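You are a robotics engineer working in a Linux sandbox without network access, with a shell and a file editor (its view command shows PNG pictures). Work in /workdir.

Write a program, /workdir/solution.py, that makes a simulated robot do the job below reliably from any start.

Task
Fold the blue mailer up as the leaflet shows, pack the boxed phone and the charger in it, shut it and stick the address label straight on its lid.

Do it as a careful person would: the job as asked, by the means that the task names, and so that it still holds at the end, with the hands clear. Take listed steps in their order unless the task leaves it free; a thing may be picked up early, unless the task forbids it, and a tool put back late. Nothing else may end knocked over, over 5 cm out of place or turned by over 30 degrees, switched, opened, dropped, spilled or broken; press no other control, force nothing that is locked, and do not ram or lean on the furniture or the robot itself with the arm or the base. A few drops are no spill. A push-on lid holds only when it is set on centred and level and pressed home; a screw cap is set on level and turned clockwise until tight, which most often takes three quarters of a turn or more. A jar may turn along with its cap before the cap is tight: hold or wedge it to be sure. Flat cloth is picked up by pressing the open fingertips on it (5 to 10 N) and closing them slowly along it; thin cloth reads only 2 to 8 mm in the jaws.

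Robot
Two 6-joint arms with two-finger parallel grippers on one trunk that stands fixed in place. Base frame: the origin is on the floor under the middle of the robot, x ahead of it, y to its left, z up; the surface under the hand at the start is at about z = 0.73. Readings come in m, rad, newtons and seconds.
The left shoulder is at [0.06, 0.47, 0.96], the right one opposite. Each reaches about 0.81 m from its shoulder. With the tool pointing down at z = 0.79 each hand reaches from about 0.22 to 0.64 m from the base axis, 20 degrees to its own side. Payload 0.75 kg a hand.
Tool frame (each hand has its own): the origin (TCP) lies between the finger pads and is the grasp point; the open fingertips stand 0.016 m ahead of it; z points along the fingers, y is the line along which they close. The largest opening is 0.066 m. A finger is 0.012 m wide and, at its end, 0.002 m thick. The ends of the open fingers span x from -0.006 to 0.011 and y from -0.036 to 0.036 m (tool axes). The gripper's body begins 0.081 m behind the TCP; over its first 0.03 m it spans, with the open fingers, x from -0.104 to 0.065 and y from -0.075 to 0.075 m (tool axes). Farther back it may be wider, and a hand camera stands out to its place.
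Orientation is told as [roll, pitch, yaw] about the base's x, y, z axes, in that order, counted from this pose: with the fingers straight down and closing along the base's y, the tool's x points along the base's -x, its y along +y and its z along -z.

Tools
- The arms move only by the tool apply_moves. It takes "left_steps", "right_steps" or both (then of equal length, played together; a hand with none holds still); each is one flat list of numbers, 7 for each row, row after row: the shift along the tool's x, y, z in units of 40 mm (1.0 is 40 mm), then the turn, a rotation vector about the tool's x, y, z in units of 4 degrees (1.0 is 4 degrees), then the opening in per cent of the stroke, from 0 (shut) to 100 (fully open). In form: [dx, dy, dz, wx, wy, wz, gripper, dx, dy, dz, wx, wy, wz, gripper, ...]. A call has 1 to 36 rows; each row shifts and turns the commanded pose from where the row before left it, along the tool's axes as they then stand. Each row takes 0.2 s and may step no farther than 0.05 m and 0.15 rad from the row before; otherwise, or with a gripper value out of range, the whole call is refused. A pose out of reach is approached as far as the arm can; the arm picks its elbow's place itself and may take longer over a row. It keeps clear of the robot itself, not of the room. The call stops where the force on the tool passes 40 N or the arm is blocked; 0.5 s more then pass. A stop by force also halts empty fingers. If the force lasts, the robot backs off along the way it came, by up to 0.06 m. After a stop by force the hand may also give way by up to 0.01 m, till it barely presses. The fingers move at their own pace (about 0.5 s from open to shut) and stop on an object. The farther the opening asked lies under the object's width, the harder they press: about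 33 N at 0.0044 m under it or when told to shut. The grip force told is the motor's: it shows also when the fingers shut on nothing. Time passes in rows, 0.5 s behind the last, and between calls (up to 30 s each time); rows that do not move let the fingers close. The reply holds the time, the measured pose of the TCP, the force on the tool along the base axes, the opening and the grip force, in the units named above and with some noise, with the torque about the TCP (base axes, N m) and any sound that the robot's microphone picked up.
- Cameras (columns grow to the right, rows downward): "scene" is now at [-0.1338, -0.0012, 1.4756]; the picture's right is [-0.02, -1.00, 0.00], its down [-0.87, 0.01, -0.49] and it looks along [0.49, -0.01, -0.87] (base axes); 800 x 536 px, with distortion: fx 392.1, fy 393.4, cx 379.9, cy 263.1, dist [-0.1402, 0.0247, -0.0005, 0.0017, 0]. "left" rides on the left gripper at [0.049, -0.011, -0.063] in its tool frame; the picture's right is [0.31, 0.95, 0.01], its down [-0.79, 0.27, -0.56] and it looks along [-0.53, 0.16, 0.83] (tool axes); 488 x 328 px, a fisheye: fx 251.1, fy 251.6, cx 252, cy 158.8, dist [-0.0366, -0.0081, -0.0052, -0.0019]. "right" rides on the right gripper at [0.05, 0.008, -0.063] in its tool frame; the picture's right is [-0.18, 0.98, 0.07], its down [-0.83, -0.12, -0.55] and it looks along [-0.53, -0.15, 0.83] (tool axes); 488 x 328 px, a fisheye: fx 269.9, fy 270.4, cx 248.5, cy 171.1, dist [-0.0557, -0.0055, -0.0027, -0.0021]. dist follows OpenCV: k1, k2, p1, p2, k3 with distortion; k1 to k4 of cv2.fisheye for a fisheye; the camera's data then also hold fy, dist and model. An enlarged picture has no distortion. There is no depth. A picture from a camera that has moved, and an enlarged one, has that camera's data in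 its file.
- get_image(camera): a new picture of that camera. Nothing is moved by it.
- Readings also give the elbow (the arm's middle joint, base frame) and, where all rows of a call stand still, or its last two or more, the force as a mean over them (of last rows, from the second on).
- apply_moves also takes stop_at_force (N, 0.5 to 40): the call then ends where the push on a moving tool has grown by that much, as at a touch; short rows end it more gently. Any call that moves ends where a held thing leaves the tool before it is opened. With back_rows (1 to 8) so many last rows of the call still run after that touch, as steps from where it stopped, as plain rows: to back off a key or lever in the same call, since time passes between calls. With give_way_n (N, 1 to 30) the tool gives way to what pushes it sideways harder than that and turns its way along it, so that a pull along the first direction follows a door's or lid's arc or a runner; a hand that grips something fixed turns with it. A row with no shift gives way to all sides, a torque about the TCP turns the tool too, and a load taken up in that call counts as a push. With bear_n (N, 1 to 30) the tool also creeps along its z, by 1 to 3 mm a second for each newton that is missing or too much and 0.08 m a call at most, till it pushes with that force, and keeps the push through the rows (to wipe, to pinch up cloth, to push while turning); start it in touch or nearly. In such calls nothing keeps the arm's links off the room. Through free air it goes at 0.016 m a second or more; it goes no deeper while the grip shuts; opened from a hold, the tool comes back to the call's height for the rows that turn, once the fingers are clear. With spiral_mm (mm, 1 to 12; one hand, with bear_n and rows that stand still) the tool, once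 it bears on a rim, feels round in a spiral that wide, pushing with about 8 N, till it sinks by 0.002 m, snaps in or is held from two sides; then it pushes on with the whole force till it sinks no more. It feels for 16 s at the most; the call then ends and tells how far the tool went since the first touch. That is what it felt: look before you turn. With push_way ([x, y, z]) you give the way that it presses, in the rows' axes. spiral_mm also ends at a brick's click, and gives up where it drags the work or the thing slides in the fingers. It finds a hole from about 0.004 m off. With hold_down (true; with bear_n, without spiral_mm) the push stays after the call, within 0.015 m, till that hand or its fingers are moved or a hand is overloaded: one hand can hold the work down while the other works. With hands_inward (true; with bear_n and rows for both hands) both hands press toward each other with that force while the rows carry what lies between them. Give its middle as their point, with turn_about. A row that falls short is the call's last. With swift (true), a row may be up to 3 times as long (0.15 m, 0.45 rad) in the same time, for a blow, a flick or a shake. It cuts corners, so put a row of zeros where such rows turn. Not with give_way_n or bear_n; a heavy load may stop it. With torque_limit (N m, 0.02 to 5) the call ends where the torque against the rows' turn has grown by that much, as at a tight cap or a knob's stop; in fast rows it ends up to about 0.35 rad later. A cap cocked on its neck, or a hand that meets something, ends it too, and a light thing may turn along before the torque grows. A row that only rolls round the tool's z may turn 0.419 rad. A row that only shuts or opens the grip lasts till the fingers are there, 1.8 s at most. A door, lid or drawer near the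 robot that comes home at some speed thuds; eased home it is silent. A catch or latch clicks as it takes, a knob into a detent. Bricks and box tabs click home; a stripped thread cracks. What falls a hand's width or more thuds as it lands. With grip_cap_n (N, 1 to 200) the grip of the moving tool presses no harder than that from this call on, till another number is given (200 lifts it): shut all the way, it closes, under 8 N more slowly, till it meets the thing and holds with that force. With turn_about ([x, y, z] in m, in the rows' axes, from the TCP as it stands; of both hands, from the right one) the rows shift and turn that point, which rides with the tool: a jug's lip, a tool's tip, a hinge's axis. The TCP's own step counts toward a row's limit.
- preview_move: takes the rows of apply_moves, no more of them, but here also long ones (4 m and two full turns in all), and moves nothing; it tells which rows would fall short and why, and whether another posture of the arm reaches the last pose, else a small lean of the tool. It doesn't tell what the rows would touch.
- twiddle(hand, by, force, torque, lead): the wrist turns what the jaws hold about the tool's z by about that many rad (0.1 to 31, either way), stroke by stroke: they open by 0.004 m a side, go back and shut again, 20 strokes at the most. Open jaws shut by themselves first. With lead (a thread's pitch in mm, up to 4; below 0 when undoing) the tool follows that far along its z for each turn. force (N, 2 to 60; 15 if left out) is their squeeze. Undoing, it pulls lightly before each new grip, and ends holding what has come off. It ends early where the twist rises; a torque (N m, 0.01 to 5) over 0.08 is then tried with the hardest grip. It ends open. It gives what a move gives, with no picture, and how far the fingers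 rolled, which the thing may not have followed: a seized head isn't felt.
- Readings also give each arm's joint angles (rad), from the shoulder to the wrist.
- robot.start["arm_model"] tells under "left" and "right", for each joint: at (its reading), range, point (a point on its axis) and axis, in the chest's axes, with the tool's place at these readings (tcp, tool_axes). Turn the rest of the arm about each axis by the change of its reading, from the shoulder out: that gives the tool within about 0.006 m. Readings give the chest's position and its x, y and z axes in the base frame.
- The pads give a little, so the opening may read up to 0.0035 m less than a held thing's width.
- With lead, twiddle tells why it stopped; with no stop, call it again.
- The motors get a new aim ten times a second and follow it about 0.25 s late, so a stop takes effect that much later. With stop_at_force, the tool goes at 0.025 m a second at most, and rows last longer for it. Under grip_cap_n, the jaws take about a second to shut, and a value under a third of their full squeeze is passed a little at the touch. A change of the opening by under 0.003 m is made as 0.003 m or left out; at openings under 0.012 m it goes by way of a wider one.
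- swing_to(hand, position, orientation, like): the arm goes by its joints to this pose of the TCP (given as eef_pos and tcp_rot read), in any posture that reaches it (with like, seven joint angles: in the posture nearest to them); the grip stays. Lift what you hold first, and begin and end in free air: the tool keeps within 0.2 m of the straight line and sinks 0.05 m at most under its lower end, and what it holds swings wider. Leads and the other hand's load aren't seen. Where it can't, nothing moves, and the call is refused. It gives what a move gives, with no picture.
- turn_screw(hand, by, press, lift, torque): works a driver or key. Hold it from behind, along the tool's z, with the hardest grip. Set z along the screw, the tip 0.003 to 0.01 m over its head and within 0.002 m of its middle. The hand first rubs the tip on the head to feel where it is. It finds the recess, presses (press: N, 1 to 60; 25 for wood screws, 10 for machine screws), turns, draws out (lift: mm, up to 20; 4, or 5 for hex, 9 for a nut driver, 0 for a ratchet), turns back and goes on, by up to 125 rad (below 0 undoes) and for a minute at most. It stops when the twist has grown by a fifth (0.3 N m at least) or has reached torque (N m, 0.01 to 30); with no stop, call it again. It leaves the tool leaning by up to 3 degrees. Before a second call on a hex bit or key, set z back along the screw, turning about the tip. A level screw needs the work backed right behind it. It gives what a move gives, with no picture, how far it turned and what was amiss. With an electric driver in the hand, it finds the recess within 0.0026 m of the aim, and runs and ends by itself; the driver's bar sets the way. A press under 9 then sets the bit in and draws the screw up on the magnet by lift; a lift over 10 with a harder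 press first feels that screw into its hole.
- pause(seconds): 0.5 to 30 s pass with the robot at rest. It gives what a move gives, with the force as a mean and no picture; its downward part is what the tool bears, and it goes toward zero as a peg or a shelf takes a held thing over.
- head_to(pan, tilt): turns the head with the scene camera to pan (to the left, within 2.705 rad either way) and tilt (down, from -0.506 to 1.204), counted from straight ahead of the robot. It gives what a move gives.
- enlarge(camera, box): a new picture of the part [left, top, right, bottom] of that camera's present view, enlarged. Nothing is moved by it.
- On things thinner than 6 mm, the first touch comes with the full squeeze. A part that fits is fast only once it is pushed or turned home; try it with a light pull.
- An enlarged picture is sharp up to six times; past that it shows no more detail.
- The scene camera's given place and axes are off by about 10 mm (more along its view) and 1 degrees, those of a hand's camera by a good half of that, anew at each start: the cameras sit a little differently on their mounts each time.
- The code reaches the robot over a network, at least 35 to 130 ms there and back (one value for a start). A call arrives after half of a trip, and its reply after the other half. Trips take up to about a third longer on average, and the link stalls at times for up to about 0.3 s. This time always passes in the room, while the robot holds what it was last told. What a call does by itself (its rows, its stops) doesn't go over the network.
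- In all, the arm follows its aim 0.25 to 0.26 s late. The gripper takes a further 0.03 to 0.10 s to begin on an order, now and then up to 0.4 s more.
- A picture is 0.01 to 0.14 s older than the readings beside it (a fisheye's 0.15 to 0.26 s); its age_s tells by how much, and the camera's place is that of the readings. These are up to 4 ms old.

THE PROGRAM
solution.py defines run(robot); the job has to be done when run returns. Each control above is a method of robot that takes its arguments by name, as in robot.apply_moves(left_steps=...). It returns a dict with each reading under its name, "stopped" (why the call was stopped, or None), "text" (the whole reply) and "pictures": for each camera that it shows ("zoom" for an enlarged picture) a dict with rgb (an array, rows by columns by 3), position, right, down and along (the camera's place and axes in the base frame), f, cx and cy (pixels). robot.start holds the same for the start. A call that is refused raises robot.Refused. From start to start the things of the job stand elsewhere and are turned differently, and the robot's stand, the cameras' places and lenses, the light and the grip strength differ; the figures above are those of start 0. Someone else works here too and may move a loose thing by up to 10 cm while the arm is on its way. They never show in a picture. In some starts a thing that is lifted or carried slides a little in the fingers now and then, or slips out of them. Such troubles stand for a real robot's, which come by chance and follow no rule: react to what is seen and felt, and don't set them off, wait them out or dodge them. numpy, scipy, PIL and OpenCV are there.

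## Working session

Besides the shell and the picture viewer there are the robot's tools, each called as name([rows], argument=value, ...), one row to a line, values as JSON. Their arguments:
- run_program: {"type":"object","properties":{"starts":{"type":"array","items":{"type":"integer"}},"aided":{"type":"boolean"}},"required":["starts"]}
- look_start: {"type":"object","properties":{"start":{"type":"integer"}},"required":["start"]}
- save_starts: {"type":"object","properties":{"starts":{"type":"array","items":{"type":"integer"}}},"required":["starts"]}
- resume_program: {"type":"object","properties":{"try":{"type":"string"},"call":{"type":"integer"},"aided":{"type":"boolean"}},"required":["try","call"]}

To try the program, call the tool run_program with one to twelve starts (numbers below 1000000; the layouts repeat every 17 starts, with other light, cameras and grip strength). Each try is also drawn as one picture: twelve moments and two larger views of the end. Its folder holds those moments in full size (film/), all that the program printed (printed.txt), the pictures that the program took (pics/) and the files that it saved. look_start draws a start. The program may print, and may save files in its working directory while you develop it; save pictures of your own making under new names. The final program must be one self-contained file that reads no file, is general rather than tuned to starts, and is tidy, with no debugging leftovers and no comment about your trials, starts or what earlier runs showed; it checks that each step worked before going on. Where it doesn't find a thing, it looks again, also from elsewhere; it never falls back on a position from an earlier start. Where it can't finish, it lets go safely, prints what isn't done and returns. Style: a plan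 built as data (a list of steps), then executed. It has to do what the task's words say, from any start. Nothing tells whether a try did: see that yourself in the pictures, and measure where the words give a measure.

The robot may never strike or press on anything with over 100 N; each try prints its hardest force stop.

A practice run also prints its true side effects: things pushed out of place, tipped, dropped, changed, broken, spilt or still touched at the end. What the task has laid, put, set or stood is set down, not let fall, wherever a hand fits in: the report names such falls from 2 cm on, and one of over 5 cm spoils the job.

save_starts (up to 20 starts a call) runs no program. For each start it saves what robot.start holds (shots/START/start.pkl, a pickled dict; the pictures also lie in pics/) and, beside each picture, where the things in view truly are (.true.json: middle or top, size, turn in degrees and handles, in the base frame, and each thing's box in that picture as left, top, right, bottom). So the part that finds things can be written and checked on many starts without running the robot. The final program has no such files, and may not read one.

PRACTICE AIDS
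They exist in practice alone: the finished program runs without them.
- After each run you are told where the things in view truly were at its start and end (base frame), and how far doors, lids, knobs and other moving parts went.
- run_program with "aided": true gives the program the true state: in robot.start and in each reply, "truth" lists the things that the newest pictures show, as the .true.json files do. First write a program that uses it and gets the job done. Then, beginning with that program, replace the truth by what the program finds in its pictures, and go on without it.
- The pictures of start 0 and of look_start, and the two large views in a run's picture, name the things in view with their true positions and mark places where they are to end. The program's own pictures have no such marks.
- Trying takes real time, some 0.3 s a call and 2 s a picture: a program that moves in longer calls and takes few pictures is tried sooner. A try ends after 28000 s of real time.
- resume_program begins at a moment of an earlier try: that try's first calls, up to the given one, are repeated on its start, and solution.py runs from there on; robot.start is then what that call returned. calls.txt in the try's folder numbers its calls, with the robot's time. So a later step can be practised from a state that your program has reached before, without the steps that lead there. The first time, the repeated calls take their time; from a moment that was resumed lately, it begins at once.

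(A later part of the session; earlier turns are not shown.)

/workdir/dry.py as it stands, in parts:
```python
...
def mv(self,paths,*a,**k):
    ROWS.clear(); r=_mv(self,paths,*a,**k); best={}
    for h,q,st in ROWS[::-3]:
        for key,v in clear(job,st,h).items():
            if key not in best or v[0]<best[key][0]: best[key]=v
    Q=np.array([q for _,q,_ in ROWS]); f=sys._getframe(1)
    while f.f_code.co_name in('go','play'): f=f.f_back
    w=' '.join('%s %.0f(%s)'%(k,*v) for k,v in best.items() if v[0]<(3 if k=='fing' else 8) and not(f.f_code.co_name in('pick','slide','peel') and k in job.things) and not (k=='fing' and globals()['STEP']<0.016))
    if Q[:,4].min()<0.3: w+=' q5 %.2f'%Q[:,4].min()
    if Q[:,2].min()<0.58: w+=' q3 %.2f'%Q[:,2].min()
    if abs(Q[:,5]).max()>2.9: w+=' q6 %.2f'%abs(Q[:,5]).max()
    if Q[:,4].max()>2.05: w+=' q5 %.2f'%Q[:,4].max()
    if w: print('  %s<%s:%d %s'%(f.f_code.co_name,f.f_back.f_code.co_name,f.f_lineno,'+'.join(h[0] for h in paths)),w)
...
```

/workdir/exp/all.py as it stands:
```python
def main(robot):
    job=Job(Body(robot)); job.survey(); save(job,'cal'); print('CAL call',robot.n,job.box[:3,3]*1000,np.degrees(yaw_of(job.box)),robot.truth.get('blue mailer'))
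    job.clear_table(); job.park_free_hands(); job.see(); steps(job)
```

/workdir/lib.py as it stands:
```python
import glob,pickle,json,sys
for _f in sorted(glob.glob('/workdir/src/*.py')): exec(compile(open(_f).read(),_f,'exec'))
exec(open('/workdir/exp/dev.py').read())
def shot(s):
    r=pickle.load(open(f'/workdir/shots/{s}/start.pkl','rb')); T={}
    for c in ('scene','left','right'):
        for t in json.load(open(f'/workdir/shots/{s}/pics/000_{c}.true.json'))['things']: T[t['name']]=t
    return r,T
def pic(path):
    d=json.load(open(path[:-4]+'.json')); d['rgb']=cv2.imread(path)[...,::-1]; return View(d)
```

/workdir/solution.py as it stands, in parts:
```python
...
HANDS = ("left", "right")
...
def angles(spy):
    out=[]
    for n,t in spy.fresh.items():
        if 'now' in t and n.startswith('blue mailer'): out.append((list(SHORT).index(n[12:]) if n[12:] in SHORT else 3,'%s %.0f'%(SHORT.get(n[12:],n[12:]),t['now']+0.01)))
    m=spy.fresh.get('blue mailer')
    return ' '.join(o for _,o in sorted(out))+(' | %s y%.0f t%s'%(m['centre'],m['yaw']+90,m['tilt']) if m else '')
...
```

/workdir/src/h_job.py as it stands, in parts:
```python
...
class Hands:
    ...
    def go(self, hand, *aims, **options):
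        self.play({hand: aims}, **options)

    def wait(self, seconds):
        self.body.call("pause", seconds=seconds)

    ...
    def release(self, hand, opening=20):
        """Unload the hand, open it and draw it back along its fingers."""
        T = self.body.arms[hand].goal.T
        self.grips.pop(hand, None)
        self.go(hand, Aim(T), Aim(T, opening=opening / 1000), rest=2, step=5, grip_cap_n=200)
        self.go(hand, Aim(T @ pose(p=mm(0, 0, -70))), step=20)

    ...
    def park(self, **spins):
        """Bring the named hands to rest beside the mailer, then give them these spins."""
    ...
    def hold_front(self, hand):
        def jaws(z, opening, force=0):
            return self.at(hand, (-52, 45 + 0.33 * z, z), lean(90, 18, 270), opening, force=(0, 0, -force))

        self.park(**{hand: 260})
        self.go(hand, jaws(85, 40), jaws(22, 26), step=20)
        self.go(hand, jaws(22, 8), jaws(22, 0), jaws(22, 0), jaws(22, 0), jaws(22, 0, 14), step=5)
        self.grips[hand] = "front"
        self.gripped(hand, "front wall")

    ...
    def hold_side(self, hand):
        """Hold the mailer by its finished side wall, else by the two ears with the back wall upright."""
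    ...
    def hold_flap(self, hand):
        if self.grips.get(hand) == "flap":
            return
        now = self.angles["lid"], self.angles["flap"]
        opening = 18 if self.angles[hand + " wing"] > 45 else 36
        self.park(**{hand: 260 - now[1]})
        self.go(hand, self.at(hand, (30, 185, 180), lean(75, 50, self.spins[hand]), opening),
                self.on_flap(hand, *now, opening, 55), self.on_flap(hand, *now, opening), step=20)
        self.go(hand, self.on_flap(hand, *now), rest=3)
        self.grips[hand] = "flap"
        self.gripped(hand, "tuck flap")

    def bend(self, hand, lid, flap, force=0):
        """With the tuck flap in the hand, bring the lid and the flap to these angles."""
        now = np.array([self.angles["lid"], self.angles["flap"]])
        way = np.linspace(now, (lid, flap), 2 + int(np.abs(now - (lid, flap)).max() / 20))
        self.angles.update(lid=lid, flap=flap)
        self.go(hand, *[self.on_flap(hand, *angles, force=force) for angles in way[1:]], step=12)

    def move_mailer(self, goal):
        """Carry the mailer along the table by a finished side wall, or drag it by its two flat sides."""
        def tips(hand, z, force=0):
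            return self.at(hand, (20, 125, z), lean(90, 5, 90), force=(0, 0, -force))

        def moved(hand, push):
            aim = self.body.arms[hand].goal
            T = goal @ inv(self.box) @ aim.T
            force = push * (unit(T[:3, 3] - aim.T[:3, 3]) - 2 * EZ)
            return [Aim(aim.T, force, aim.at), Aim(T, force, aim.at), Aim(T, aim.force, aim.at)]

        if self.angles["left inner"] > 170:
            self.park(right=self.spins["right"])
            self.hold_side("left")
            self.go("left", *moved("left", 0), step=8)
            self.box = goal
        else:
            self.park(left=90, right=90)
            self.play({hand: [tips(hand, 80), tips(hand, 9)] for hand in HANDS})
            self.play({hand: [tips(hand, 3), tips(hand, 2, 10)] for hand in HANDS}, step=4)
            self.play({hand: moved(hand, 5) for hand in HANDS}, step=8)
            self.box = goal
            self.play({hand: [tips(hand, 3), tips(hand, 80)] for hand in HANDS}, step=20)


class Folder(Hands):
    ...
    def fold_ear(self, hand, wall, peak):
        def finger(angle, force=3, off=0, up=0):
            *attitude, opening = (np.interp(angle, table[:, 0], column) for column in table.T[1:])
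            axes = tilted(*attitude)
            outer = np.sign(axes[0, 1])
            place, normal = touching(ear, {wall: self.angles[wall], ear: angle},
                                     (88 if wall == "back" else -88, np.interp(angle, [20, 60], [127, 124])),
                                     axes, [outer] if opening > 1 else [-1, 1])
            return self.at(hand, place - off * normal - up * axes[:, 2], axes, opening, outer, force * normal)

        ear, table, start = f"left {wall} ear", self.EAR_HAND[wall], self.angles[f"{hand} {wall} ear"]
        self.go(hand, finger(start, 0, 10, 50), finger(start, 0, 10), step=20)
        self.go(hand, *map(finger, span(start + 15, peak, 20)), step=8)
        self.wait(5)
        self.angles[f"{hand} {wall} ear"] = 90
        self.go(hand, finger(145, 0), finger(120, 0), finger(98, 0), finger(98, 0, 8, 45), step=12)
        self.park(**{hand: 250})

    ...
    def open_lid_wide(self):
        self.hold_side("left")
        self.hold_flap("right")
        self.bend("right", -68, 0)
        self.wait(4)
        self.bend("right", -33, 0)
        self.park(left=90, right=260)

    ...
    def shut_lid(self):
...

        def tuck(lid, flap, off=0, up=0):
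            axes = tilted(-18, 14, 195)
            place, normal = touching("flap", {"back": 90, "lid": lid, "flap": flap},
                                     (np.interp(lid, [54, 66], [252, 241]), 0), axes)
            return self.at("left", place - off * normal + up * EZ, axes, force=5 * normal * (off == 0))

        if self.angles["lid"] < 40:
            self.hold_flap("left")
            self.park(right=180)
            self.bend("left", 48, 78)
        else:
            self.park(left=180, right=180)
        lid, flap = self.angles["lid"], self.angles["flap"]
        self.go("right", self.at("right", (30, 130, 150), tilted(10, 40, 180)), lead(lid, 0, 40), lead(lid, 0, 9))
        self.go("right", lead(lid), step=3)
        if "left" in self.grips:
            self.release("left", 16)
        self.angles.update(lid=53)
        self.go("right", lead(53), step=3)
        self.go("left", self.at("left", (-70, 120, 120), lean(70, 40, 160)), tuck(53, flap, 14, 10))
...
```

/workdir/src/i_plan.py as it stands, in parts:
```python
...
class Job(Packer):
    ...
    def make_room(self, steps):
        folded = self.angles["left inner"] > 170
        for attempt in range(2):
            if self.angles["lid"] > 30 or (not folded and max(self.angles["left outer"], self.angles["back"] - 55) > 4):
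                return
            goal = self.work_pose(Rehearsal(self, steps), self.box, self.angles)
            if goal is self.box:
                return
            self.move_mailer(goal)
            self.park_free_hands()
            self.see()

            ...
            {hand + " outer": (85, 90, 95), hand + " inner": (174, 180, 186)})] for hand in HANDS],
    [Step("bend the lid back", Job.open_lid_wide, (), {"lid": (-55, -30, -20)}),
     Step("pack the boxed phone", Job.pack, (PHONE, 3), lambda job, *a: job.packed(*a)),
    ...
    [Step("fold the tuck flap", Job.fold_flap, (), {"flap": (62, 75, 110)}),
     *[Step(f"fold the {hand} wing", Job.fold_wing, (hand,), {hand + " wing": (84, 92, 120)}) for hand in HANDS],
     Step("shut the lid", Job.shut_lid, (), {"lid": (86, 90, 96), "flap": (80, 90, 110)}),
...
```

```bash
cd /workdir && python3 - <<'E'
import re
s=open('dry.py').read(); s=s.replace("in('go','play')","in('go','play','mv2')"); open('dry.py','w').write(s)
s=open('src/h_job.py').read()
s=re.sub(r'(left|right)=2[56]0',r'\1=240',s); s=s.replace('{hand: 260})','{hand: 240})').replace('{hand: 250})','{hand: 240})').replace('{hand: 260 - now[1]}','{hand: 240 - 0.8 * now[1]}')
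s=s.replace('''        if self.angles["left inner"] > 170:
            self.park(right=self.spins["right"])
            self.hold_side("left")
            self.go("left", *moved("left", 0), step=8)
            self.box = goal
''','''        if self.angles["front"] > 70:
            self.park(right=self.spins["right"])
            (self.hold_side if self.angles["left inner"] > 170 else self.hold_front)("left")
            self.go("left", *moved("left", 0), step=8)
            self.box = goal
            if self.angles["left inner"] < 170 or self.angles["right inner"] > 170:
                self.release("left", 24)
''').replace("by a finished side wall, or drag","by a wall, or drag")
s=s.replace('''        self.hold_side("left")
        self.hold_flap("right")
        self.bend("right", -68, 0)
        self.wait(4)
        self.bend("right", -33, 0)
        self.park(left=90, right=240)
''','''        self.hold_side("right")
        self.hold_flap("left")
        self.bend("left", -70, 0)
        self.wait(4)
        self.bend("left", -35, 0)
        self.park(left=90, right=0)
''').replace('''        self.hold_flap("right")
        self.bend("right", 0, self.angles["flap"], 6)
        self.bend("right", 0, 138, 6)
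        self.wait(8)
        self.bend("right", 0, 75, 6)''','''        self.hold_flap("left")
        self.bend("left", 0, self.angles["flap"], 6)
        self.bend("left", 0, 138, 6)
        self.wait(8)
        self.bend("left", 0, 75, 6)''')
open('src/h_job.py','w').write(s)
s=open('src/i_plan.py').read()
s=s.replace('''        folded = self.angles["left inner"] > 170
        for attempt in range(2):
            if self.angles["lid"] > 30 or (not folded and max(self.angles["left outer"], self.angles["back"] - 55) > 4):
                return
''','''        for attempt in range(2):
            if self.angles["flap"] > 45:
                return
''').replace('''(84, 92, 120)}) for hand in HANDS]''','''(84, 92, 120)}) for hand in HANDS[::-1]]''').replace("(-55, -30, -20)","(-55, -34, -26)")
open('src/i_plan.py','w').write(s)
E
(OMP_NUM_THREADS=1 python3 dry.py 0 1 2 3 4 5 6 7 > /tmp/a.txt 2>&1 & OMP_NUM_THREADS=1 python3 dry.py 9 10 11 12 13 14 15 16 > /tmp/b.txt 2>&1; wait); cat /tmp/a.txt /tmp/b.txt | awk '/START/{delete s} !s[$1$2$3$4$5]++' | cut -c1-130
```

```text
START 0 [0.317, -0.063, 0.732] 3.0
 slide boxed phone 469 300 -> 503 334
 slide charger 259 244 -> 259 370
  slide<sl:489 l plat 2(lcam)
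  slide<sl:490 l plat 2(lcam)
  slide<sl:491 l plat 2(lcam)
  slide<sl:492 l plat 2(lcam)
 pose lift the edge of a win 300 -36 1 | 21 63 38 18 25 36 25 98 29 99
  pinch_wing<fold_back:130 l  q6 2.96
 pose crease the left side w 380 -19 4 | 26 64 46 37 58 24 23 45 38 25
 pose crease the right side  375 51 0 | 99 51 24 41 36 53 26 47 34 55
 pose bend the lid back 339 80 14 | 25 99 99 28 68 46 99 58 84 24
  move_mailer<make_room:172 l plat -7(ld405)
  release<move_mailer:52 l plat -7(ld405)
  pick<pack:510 l plat -2(lcam)
  pick<pack:511 l plat -2(lcam)
  pick<pack:514 l plat -2(lcam)
 pose fold the tuck flap 336 80 1 | 21 55 35 -5 73 27 81 46 11 99
  hold_side<move_mailer:104 l plat -7(ld405)
  hold_side<move_mailer:105 l plat -7(ld405)
  release<move_mailer:52 l plat 8(ld405)
  park<park_free_hands:67 l+r  q6 2.90
  park<hold_flap:67 l  q6 2.90
  release<shut_lid:53 l plat 1(lcam)
  shut_lid<carry_out:443 l plat 1(lcam)
stick the address label on: the right hand can't reach [0.3 0.  0.9] [ 1.1  0.6  2.1  3.1  0.8 -1.5]
TROUBLE it didn't work in four tries [('carry_out', 218)]
 t 1015 cpu 38
START 1 [0.324, -0.037, 0.734] -4.0
 slide boxed phone 395 352 -> 377 387
 slide charger 270 309 -> 251 328
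  slide<sl:489 l plat 8(lcam)
  slide<sl:490 l plat 8(lcam)
  slide<sl:491 l plat -8(lcam)
  slide<sl:492 l plat -8(lcam)
 pose lift the edge of a win 300 -36 3 | 20 88 58 20 26 33 27 98 32 99
  prise<prise_front:206 l plat 6(lrail)
  prise<prise_front:207 l plat 6(lrail)
  fold_front<carry_out:266 l plat 6(lrail)
 pose fold the back wall up 344 -26 0 | 22 26 26 19 70 25 19 86 17 56
 pose crease the left side w 376 -19 4 | 30 71 39 35 59 24 24 46 39 26
 pose crease the right side  371 31 0 | 99 74 48 37 25 59 35 56 30 49
 pose bend the lid back 339 80 14 | 25 99 99 28 68 48 99 58 85 24
  move_mailer<make_room:172 l plat -4(ld405)
  release<move_mailer:52 l plat -4(ld405)
  pick<pack:503 l plat 5(lf2)
  pick<pack:510 l plat -2(lf2)
  pick<pack:511 l plat 2(lrail)
 pose fold the tuck flap 346 80 0 | 16 50 21 -2 70 27 90 44 11 99
  hold_side<move_mailer:104 l plat -4(ld405)
  hold_side<move_mailer:105 l plat -4(ld405)
  park<park_free_hands:67 l+r  q6 2.94
  park<hold_flap:67 l  q6 2.94
stick the address label on: the right hand can't reach [0.3 0.  0.9] [ 1.1  0.6  2.   3.1  0.8 -1.5]
TROUBLE it didn't work in four tries [('carry_out', 218)]
 t 1025 cpu 39
START 2 [0.351, -0.075, 0.733] -15.0
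 slide boxed phone 492 336 -> 492 372
 slide charger 286 322 -> 250 322
  slide<sl:491 l plat -9(lcam)
  slide<sl:492 l plat -9(lcam)
 pose lift the edge of a win 296 -44 4 | 23 85 88 19 24 27 29 99 30 99
 pose fold the back wall up 336 -11 0 | 30 19 41 16 76 20 14 83 17 51
  pinch_wing<fold_back:130 l  q6 2.92
 pose crease the left side w 376 -19 4 | 30 49 45 35 59 24 24 46 39 26
 pose crease the right side  361 26 0 | 99 45 69 28 25 59 39 60 26 49
 pose bend the lid back 339 80 14 | 25 93 99 28 68 47 99 58 85 24
  move_mailer<make_room:172 l plat -5(ld405)
  release<move_mailer:52 l plat -5(ld405)
  pick<pack:503 l plat 4(lf2)
  pick<pack:510 l plat -1(lf2)
  pick<pack:511 l plat 1(lrail)
 pose fold the tuck flap 346 74 0 | 16 33 30 -3 69 28 90 46 12 99
  hold_side<move_mailer:104 l plat -5(ld405)
  hold_side<move_mailer:105 l plat -5(ld405)
  park<park_free_hands:67 l+r  q6 2.92
  park<hold_flap:67 l  q6 2.92
stick the address label on: the right hand can't reach [ 0.3 -0.   0.9] [ 1.   0.5  2.1  3.1  0.8 -1.5]
  park<stand_clear:67 r  q5 0.28
TROUBLE it didn't work in four tries [('carry_out', 218)]
 t 1029 cpu 39
START 3 [0.335, 0.025, 0.737] -10.0
 slide charger 388 339 -> 369 358
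 pose lift the edge of a win 296 24 4 | 23 63 45 20 55 34 52 82 46 99
 pose fold the back wall up 350 -15 7 | 11 37 9 18 72 15 27 79 29 89
 pose fold the left back ear 400 1 0 | 60 37 24 58 66 36 77 64 36 76
 pose crease the left side w 394 1 7 | 26 60 28 41 61 23 23 35 42 22
  park<hold_side:67 l+r  q6 2.91
 pose crease the right side  369 95 4 | 99 52 25 29 53 44 24 28 49 56
  park<move_mailer:67 r  q6 2.91
 pose bend the lid back 335 95 13 | 26 99 89 25 73 47 99 53 91 33
  move_mailer<make_room:172 l plat -2(ld405)
  release<move_mailer:52 l plat -2(ld405)
 pose fold the tuck flap 346 69 0 | 16 45 23 0 67 30 92 48 13 99
  hold_side<move_mailer:104 l plat -2(ld405)
  hold_side<move_mailer:105 l plat -2(ld405)
  park<park_free_hands:67 l+r  q6 2.90
  park<hold_flap:67 l  q6 2.90
 t 1011 cpu 40
START 4 [0.355, -0.042, 0.727] 2.0
 slide charger 443 217 -> 524 217
 pose lift the edge of a win 296 -6 7 | 21 84 99 20 45 24 55 89 39 99
  prise<prise_front:206 l plat 6(lrail)
  prise<prise_front:207 l plat 5(lrail)
  fold_front<carry_out:264 l plat 6(lrail)
  fold_front<carry_out:266 l plat 5(lrail)
 pose fold the back wall up 346 -34 0 | 20 24 29 13 67 24 20 87 13 57
 pose crease the left side w 380 -19 4 | 26 55 34 37 58 23 22 46 37 24
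 pose crease the right side  365 26 0 | 99 46 64 31 24 57 37 59 25 47
 pose bend the lid back 335 80 14 | 29 99 89 24 69 43 99 59 82 24
  move_mailer<make_room:172 l plat -12(ld405)
  release<move_mailer:52 l plat -12(ld405)
 pose fold the tuck flap 350 74 3 | -1 37 25 3 68 29 84 40 18 99
  hold_side<move_mailer:104 l plat -12(ld405)
  hold_side<move_mailer:105 l plat -12(ld405)
  move_mailer<make_room:172 l plat -7(ld405)
  lay_label<carry_out:578 r plat 5(rmotor)
 t 1001 cpu 39
START 5 [0.294, 0.073, 0.732] -33.0
 slide boxed phone 418 439 -> 514 439
 slide charger 267 320 -> 267 416
  slide<sl:489 l plat 4(lcam)
  slide<sl:490 l plat 4(lcam)
  slide<sl:491 l plat 4(lcam)
  slide<sl:492 l plat 4(lcam)
 pose lift the edge of a win 294 71 8 | 23 42 66 20 73 25 58 66 63 99
  move_mailer<make_room:178 l+r plat -13(rcam)
  move_mailer<make_room:179 l+r plat -14(rcam)
  move_mailer<make_room:180 l+r plat -5(rrail)
 pose fold the back wall up 304 20 -1 | 61 5 13 2 91 9 2 78 12 29
  move_mailer<make_room:172 l plat 4(lrail)
  release<move_mailer:52 l plat 4(lrail)
  pinch_wing<fold_back:130 l  q6 3.01
 pose fold the left back ear 351 95 -10 | 77 14 32 14 96 9 99 35 24 15
  hold_front<move_mailer:87 l plat 4(lrail)
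  hold_front<move_mailer:88 l plat 4(lrail)
  fold_back_ear<carry_out:312 r  q6 2.91
 pose fold the left front ea 394 111 14 | 22 36 15 19 99 16 30 18 80 99
 pose crease the left side w 354 45 3 | 46 3 15 17 84 8 1 12 60 56
  pinch_wing<hold_side:130 l  q6 3.01
  crease_side<carry_out:338 r /workdir/dry.py:47: UserWarning: Gimbal lock detected. Setting third angle to zero since it is not p
  ROWS.clear(); r=_mv(self,paths,*a,**k); best={}
 q3 0.46
 pose roll and lock the left 425 91 15 | 18 50 18 38 80 10 8 41 69 22
  pinch_wing<hold_side:130 l  q6 2.97
 pose crease the right side  350 115 4 | 99 17 22 17 65 35 16 20 47 66
 pose bend the lid back 339 115 14 | 25 50 64 28 78 42 99 43 99 34
  move_mailer<make_room:172 l plat -6(ld405)
  release<move_mailer:52 l plat -6(ld405)
  pick<pack:510 l plat 4(lrail) q5 0.30
  pick<pack:511 l plat 4(lrail) q5 0.30
 pose fold the tuck flap 336 120 2 | 18 15 5 -4 84 18 74 28 4 99
  hold_side<move_mailer:104 l plat -6(ld405)
  hold_side<move_mailer:105 l plat -6(ld405)
  release<move_mailer:52 l plat 7(ld405)
  park<park_free_hands:67 l+r  q6 3.02
  park<hold_flap:67 l  q6 3.02
  release<shut_lid:53 l plat -1(lcam)
  shut_lid<carry_out:443 l plat -0(lcam)
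 t 1120 cpu 43
START 6 [0.334, -0.061, 0.733] 8.0
 slide charger 332 326 -> 351 345
 slide boxed phone 450 225 -> 497 351
 pose lift the edge of a win 296 -44 4 | 23 84 92 19 24 27 29 99 30 99
 pose fold the back wall up 344 -10 3 | 20 23 26 16 75 18 18 81 22 67
  release<fold_back:53 l charger 4(ld405)
  park<park_free_hands:67 l charger 5(ld405)
 pose crease the left side w 376 -19 4 | 30 59 46 35 59 24 24 46 39 26
 pose crease the right side  361 26 0 | 99 53 69 28 25 59 39 60 26 49
 pose bend the lid back 339 80 14 | 25 99 99 28 68 47 99 58 85 24
  move_mailer<make_room:172 l plat -5(ld405)
  release<move_mailer:52 l plat -5(ld405)
 pose fold the tuck flap 346 79 0 | 16 45 40 -3 70 27 90 45 12 99
  hold_side<move_mailer:104 l plat -5(ld405)
  hold_side<move_mailer:105 l plat -5(ld405)
  park<park_free_hands:67 l+r  q6 2.94
  park<hold_flap:67 l  q6 2.94
 t 1009 cpu 42
START 7 [0.326, -0.028, 0.729] -4.0
 slide boxed phone 386 406 -> 365 406
 slide charger 543 123 -> 526 174
 pose lift the edge of a win 296 -6 8 | 21 62 39 22 45 21 57 89 41 99
 pose fold the back wall up 329 5 0 | 37 15 10 10 82 15 8 79 16 45
  pinch_wing<fold_back:130 l  q6 2.97
 pose fold the left back ear 411 70 0 | 49 46 26 67 81 25 95 34 50 69
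 pose crease the left side w 390 -5 6 | 24 51 26 39 60 21 21 38 40 23
  park<hold_side:67 l+r  q6 2.90
 pose crease the right side  375 55 0 | 99 26 32 41 38 51 24 45 34 56
  park<move_mailer:67 r  q6 2.90
 pose bend the lid back 339 84 14 | 25 99 87 28 70 44 99 56 85 25
  move_mailer<make_room:172 l plat -8(ld405)
  release<move_mailer:52 l plat -8(ld405)
 pose fold the tuck flap 346 80 3 | 3 33 18 -1 71 28 81 39 17 99
  hold_side<move_mailer:104 l plat -8(ld405)
  hold_side<move_mailer:105 l plat -8(ld405)
  release<shut_lid:53 l plat 5(lcam)
  shut_lid<carry_out:443 l plat 5(lcam)
  lay_label<carry_out:578 r plat 1(rmotor)
 t 1031 cpu 40
/workdir/dry.py:47: UserWarning: Gimbal lock detected. Setting third angle to zero since it is not possible to uniquely determine 
  ROWS.clear(); r=_mv(self,paths,*a,**k); best={}
START 9 [0.308, 0.054, 0.722] 1.0
 slide charger 467 295 -> 500 360
 slide boxed phone 594 256 -> 573 256
 slide charger 500 360 -> 479 360
  raise_back<carry_out:235 l boxed phone 7(lrail)
 pose lift the edge of the f 360 9 0 | 6 12 17 7 55 19 4 67 22 58
  fold_front<carry_out:266 l plat 8(lrail)
  pinch_wing<fold_back:130 l  q6 2.98
 pose crease the left side w 369 -39 2 | 25 26 24 30 53 25 23 54 34 26
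 pose crease the right side  369 30 0 | 99 40 48 35 26 55 34 57 25 47
 pose bend the lid back 340 86 14 | 24 64 76 27 70 41 99 55 84 24
  move_mailer<make_room:172 l plat -8(ld405)
  release<move_mailer:52 l plat -8(ld405)
 pose fold the tuck flap 354 -40 2 | 0 17 15 2 16 40 99 71 28 99
  hold_side<move_mailer:104 l plat -8(ld405)
  hold_side<move_mailer:105 l plat -8(ld405)
  lay_label<carry_out:578 r plat 4(rmotor)
 t 999 cpu 37
START 10 [0.269, 0.019, 0.732] -7.0
 slide charger 249 375 -> 249 411
  slide<sl:489 l plat -3(lcam)
  slide<sl:490 l plat -11(lcam)
  slide<sl:491 l plat -11(lcam)
  slide<sl:492 l plat -11(lcam)
 slide boxed phone 466 292 -> 514 372
 pose lift the edge of a win 294 64 8 | 23 26 34 20 71 27 62 68 60 99
  move_mailer<make_room:178 l+r plat 5(rrail)
  move_mailer<make_room:179 l+r plat 5(rrail)
 pose fold the back wall up 344 140 3 | 20 31 16 14 95 -3 -16 16 50 47
fold the back wall up: the left hand can't reach [0.3 0.4 0.9] [ 0.2 -0.1  2.3  0.3  0.9 -3.1]
TROUBLE the left hand can't reach [0.3 0.4 0.9] [ 0.2 -0.1  2.3  0.3  0.9 -3.1] [('carry_out', 214), ('stand_clear', 190), ('park'
 t 227 cpu 20
START 11 [0.313, 0.065, 0.732] -12.0
 slide charger 281 327 -> 248 377
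  slide<sl:491 l plat -11(lcam)
  slide<sl:492 l plat -11(lcam)
 pose lift the edge of a win 294 65 8 | 23 72 61 20 71 27 61 68 61 99
 pose fold the back wall up 346 26 7 | 15 17 -10 14 85 8 14 68 34 81
  pinch_wing<fold_back:130 l  q6 2.94
 pose fold the left back ear 424 76 4 | 24 49 25 67 81 25 83 26 64 80
 pose crease the left side w 389 36 10 | 45 46 8 24 73 11 16 18 49 25
  pinch_wing<hold_side:130 l  q6 2.92
 pose roll and lock the left 415 55 11 | 41 60 19 41 73 16 13 58 57 23
  pinch_wing<hold_side:130 l  q6 2.93
 pose crease the right side  415 80 7 | 56 25 8 66 32 55 33 21 62 36
 pose bend the lid back 339 80 14 | 25 75 56 28 68 47 99 58 84 24
  move_mailer<make_room:172 l plat -6(ld405)
  release<move_mailer:52 l plat -6(ld405)
  pick<pack:503 l plat 3(lf2)
  pick<pack:510 l plat -3(lf2) q5 0.29
  pick<pack:511 l plat 0(lrail) q5 0.29
  pick<pack:514 l plat 5(lcam)
 pose fold the tuck flap 336 94 2 | 18 31 10 -4 77 25 77 40 11 99
  hold_side<move_mailer:104 l plat -6(ld405)
  hold_side<move_mailer:105 l plat -6(ld405)
  release<move_mailer:52 l plat 7(ld405)
  park<park_free_hands:67 l+r  q6 2.94
  park<hold_flap:67 l  q6 2.94
  release<shut_lid:53 l plat -1(lcam)
  shut_lid<carry_out:443 l plat -0(lcam)
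stick the address label on: the right hand can't reach [0.3 0.  0.9] [ 1.1  0.6  2.   3.1  0.8 -1.5]
TROUBLE it didn't work in four tries [('carry_out', 218)]
 t 1103 cpu 41
START 12 [0.347, -0.018, 0.736] -3.0
 slide boxed phone 420 395 -> 369 395
 slide charger 282 345 -> 261 345
  slide<sl:491 l plat -3(lcam)
  slide<sl:492 l plat -3(lcam)
 pose lift the edge of a win 296 -20 4 | 23 79 69 20 37 32 38 94 36 99
  prise<prise_front:206 l plat 2(lrail)
  prise<prise_front:207 l plat 1(lrail)
  prise<prise_front:208 l plat 4(lrail)
  fold_front<carry_out:266 l plat 1(lrail)
  pinch_wing<fold_back:130 l  q6 2.92
 pose crease the left side w 375 -15 4 | 31 23 23 34 60 24 23 44 40 28
 pose crease the right side  365 31 0 | 99 24 48 32 27 59 37 57 29 50
 pose bend the lid back 335 76 13 | 26 77 78 25 68 49 99 60 84 27
  move_mailer<make_room:172 l plat -2(ld405)
  release<move_mailer:52 l plat -2(ld405)
  pick<pack:510 l plat 4(lrail)
  pick<pack:511 l plat 4(lrail)
 pose fold the tuck flap 346 76 0 | 16 20 10 0 69 29 91 46 12 99
  hold_side<move_mailer:104 l plat -2(ld405)
  hold_side<move_mailer:105 l plat -2(ld405)
  park<park_free_hands:67 l+r  q6 2.92
  park<hold_flap:67 l  q6 2.92
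stick the address label on: the right hand can't reach [0.3 0.  0.9] [ 1.1  0.6  2.1  3.1  0.8 -1.5]
TROUBLE it didn't work in four tries [('carry_out', 218)]
 t 1007 cpu 37
START 13 [0.332, -0.087, 0.721] -6.0
 slide charger 268 262 -> 247 262
  slide<sl:491 l plat -12(lcam)
  slide<sl:492 l plat -12(lcam)
 slide boxed phone 537 73 -> 537 334
 pose lift the edge of a win 296 -5 7 | 21 99 99 20 45 23 58 89 38 99
  fold_front<carry_out:266 l plat 8(lrail)
 pose fold the back wall up 350 -35 1 | 15 56 43 10 65 22 21 86 13 64
 pose fold the left back ear 390 -25 0 | 70 68 48 48 60 33 68 74 24 75
 pose crease the left side w 384 -19 4 | 22 99 89 41 57 22 21 45 36 23
  park<hold_side:67 l+r  q6 2.91
 pose crease the right side  375 30 0 | 99 93 99 41 24 56 33 56 27 46
  park<move_mailer:67 r  q6 2.91
 pose bend the lid back 340 86 14 | 24 99 99 27 70 41 99 55 84 24
  move_mailer<make_room:172 l plat -8(ld405)
  release<move_mailer:52 l plat -8(ld405)
  pick<pack:503 l plat -0(lf2)
  pick<pack:510 l plat -11(lrail)
  pick<pack:511 l plat -11(lrail)
  pick<pack:514 l plat -2(lrail)
 pose fold the tuck flap 350 84 3 | -1 97 88 3 71 25 80 36 16 99
  hold_side<move_mailer:104 l plat -8(ld405)
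  hold_side<move_mailer:105 l plat -8(ld405)
  park<park_free_hands:67 l+r  q6 2.91
  park<hold_flap:67 l  q6 2.91
  lay_label<carry_out:578 r plat 5(rmotor)
 t 1033 cpu 41
START 14 [0.358, 0.063, 0.735] -36.0
 slide boxed phone 635 186 -> 571 266
 pose lift the edge of a win 300 54 3 | 20 99 99 20 64 25 41 73 55 99
 pose fold the back wall up 344 -26 1 | 21 48 27 18 70 24 21 86 18 61
 pose crease the left side w 376 -19 4 | 30 94 76 35 59 25 24 46 39 26
 pose crease the right side  371 31 0 | 99 89 66 37 25 59 36 56 30 49
 pose bend the lid back 335 76 13 | 26 99 99 24 68 49 99 60 83 27
  move_mailer<make_room:172 l plat -3(ld405)
  release<move_mailer:52 l plat -3(ld405)
 pose fold the tuck flap 346 69 0 | 16 68 61 -1 67 30 92 48 12 99
  hold_side<move_mailer:104 l plat -3(ld405)
  hold_side<move_mailer:105 l plat -3(ld405)
  park<park_free_hands:67 l+r  q6 2.90
  park<hold_flap:67 l  q6 2.90
stick the address label on: the right hand can't reach [0.3 0.  0.9] [ 1.1  0.6  2.1  3.1  0.8 -1.5]
TROUBLE it didn't work in four tries [('carry_out', 218)]
 t 1024 cpu 38
START 15 [0.374, -0.041, 0.73] 12.0
 slide boxed phone 520 188 -> 520 329
 pose lift the edge of a win 296 -6 8 | 21 92 99 22 45 22 56 89 42 99
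 pose fold the back wall up 346 -26 1 | 19 22 43 15 69 22 20 85 17 62
 pose crease the left side w 380 -19 4 | 26 74 64 37 58 24 23 45 38 25
 pose crease the right side  365 26 0 | 99 65 88 31 24 58 38 59 26 48
 pose bend the lid back 339 80 14 | 25 99 99 28 68 46 99 58 84 24
  move_mailer<make_room:172 l plat -8(ld405)
  release<move_mailer:52 l plat -8(ld405)
  pick<pack:510 l plat -12(lcam)
  pick<pack:511 l plat -12(lcam)
  pick<pack:514 l plat -12(lcam)
 pose fold the tuck flap 336 80 1 | 21 57 58 -6 73 27 81 46 11 99
  hold_side<move_mailer:104 l plat -8(ld405)
  hold_side<move_mailer:105 l plat -8(ld405)
  release<move_mailer:52 l plat 7(ld405)
  park<park_free_hands:67 l+r  q6 2.91
  park<hold_flap:67 l  q6 2.91
  release<shut_lid:53 l plat 1(lcam)
  shut_lid<carry_out:443 l plat 1(lcam)
stick the address label on: the right hand can't reach [ 0.3 -0.   0.9] [ 1.1  0.5  2.1  3.1  0.8 -1.5]
  park<stand_clear:67 r  q5 0.30
TROUBLE it didn't work in four tries [('carry_out', 218)]
 t 1018 cpu 40
START 16 [0.358, -0.077, 0.733] 11.0
 slide charger 345 270 -> 361 351
 slide boxed phone 452 228 -> 500 323
 pose lift the edge of a win 300 -40 3 | 20 81 55 19 23 32 26 99 30 99
 pose fold the back wall up 346 -31 1 | 19 32 36 17 68 24 22 86 17 63
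 pose crease the left side w 376 -19 4 | 30 44 68 35 59 24 23 46 38 26
 pose crease the right side  365 26 0 | 99 69 93 31 24 59 38 59 27 48
 pose bend the lid back 339 80 14 | 25 90 99 28 68 47 99 58 84 24
  move_mailer<make_room:172 l plat -6(ld405)
  release<move_mailer:52 l plat -6(ld405)
 pose fold the tuck flap 346 80 0 | 16 22 33 -4 70 26 89 44 11 99
  hold_side<move_mailer:104 l plat -6(ld405)
  hold_side<move_mailer:105 l plat -6(ld405)
  park<park_free_hands:67 l+r  q6 2.94
  park<hold_flap:67 l  q6 2.94
stick the address label on: the right hand can't reach [0.3 0.  0.9] [ 1.1  0.6  2.1  3.1  0.8 -1.5]
TROUBLE it didn't work in four tries [('carry_out', 218)]
 t 1031 cpu 40
```

```bash
cd /workdir; ls; wc -l src/*.py exp/dev.py exp/truth.py exp/all.py dry.py
```

```text
__pycache__
build.sh
dry.py
exp
fit1.py
fit2.py
fit3.py
fit4.py
fit5.py
fit6.py
fit7.py
fit8.py
geo0.py
geo1.py
last.sh
lib.py
mkout.py
mont.py
old
opt.py
pics
runs
shots
show.sh
solution.py
src
start0
t1.py
top.py
  190 src/a_base.py
  197 src/b_arms.py
   63 src/c_cam.py
  139 src/d_blank.py
   73 src/e_panels.py
   25 src/g_things.py
  585 src/h_job.py
  250 src/i_plan.py
   93 exp/dev.py
   29 exp/truth.py
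    3 exp/all.py
   86 dry.py
 1733 total
```

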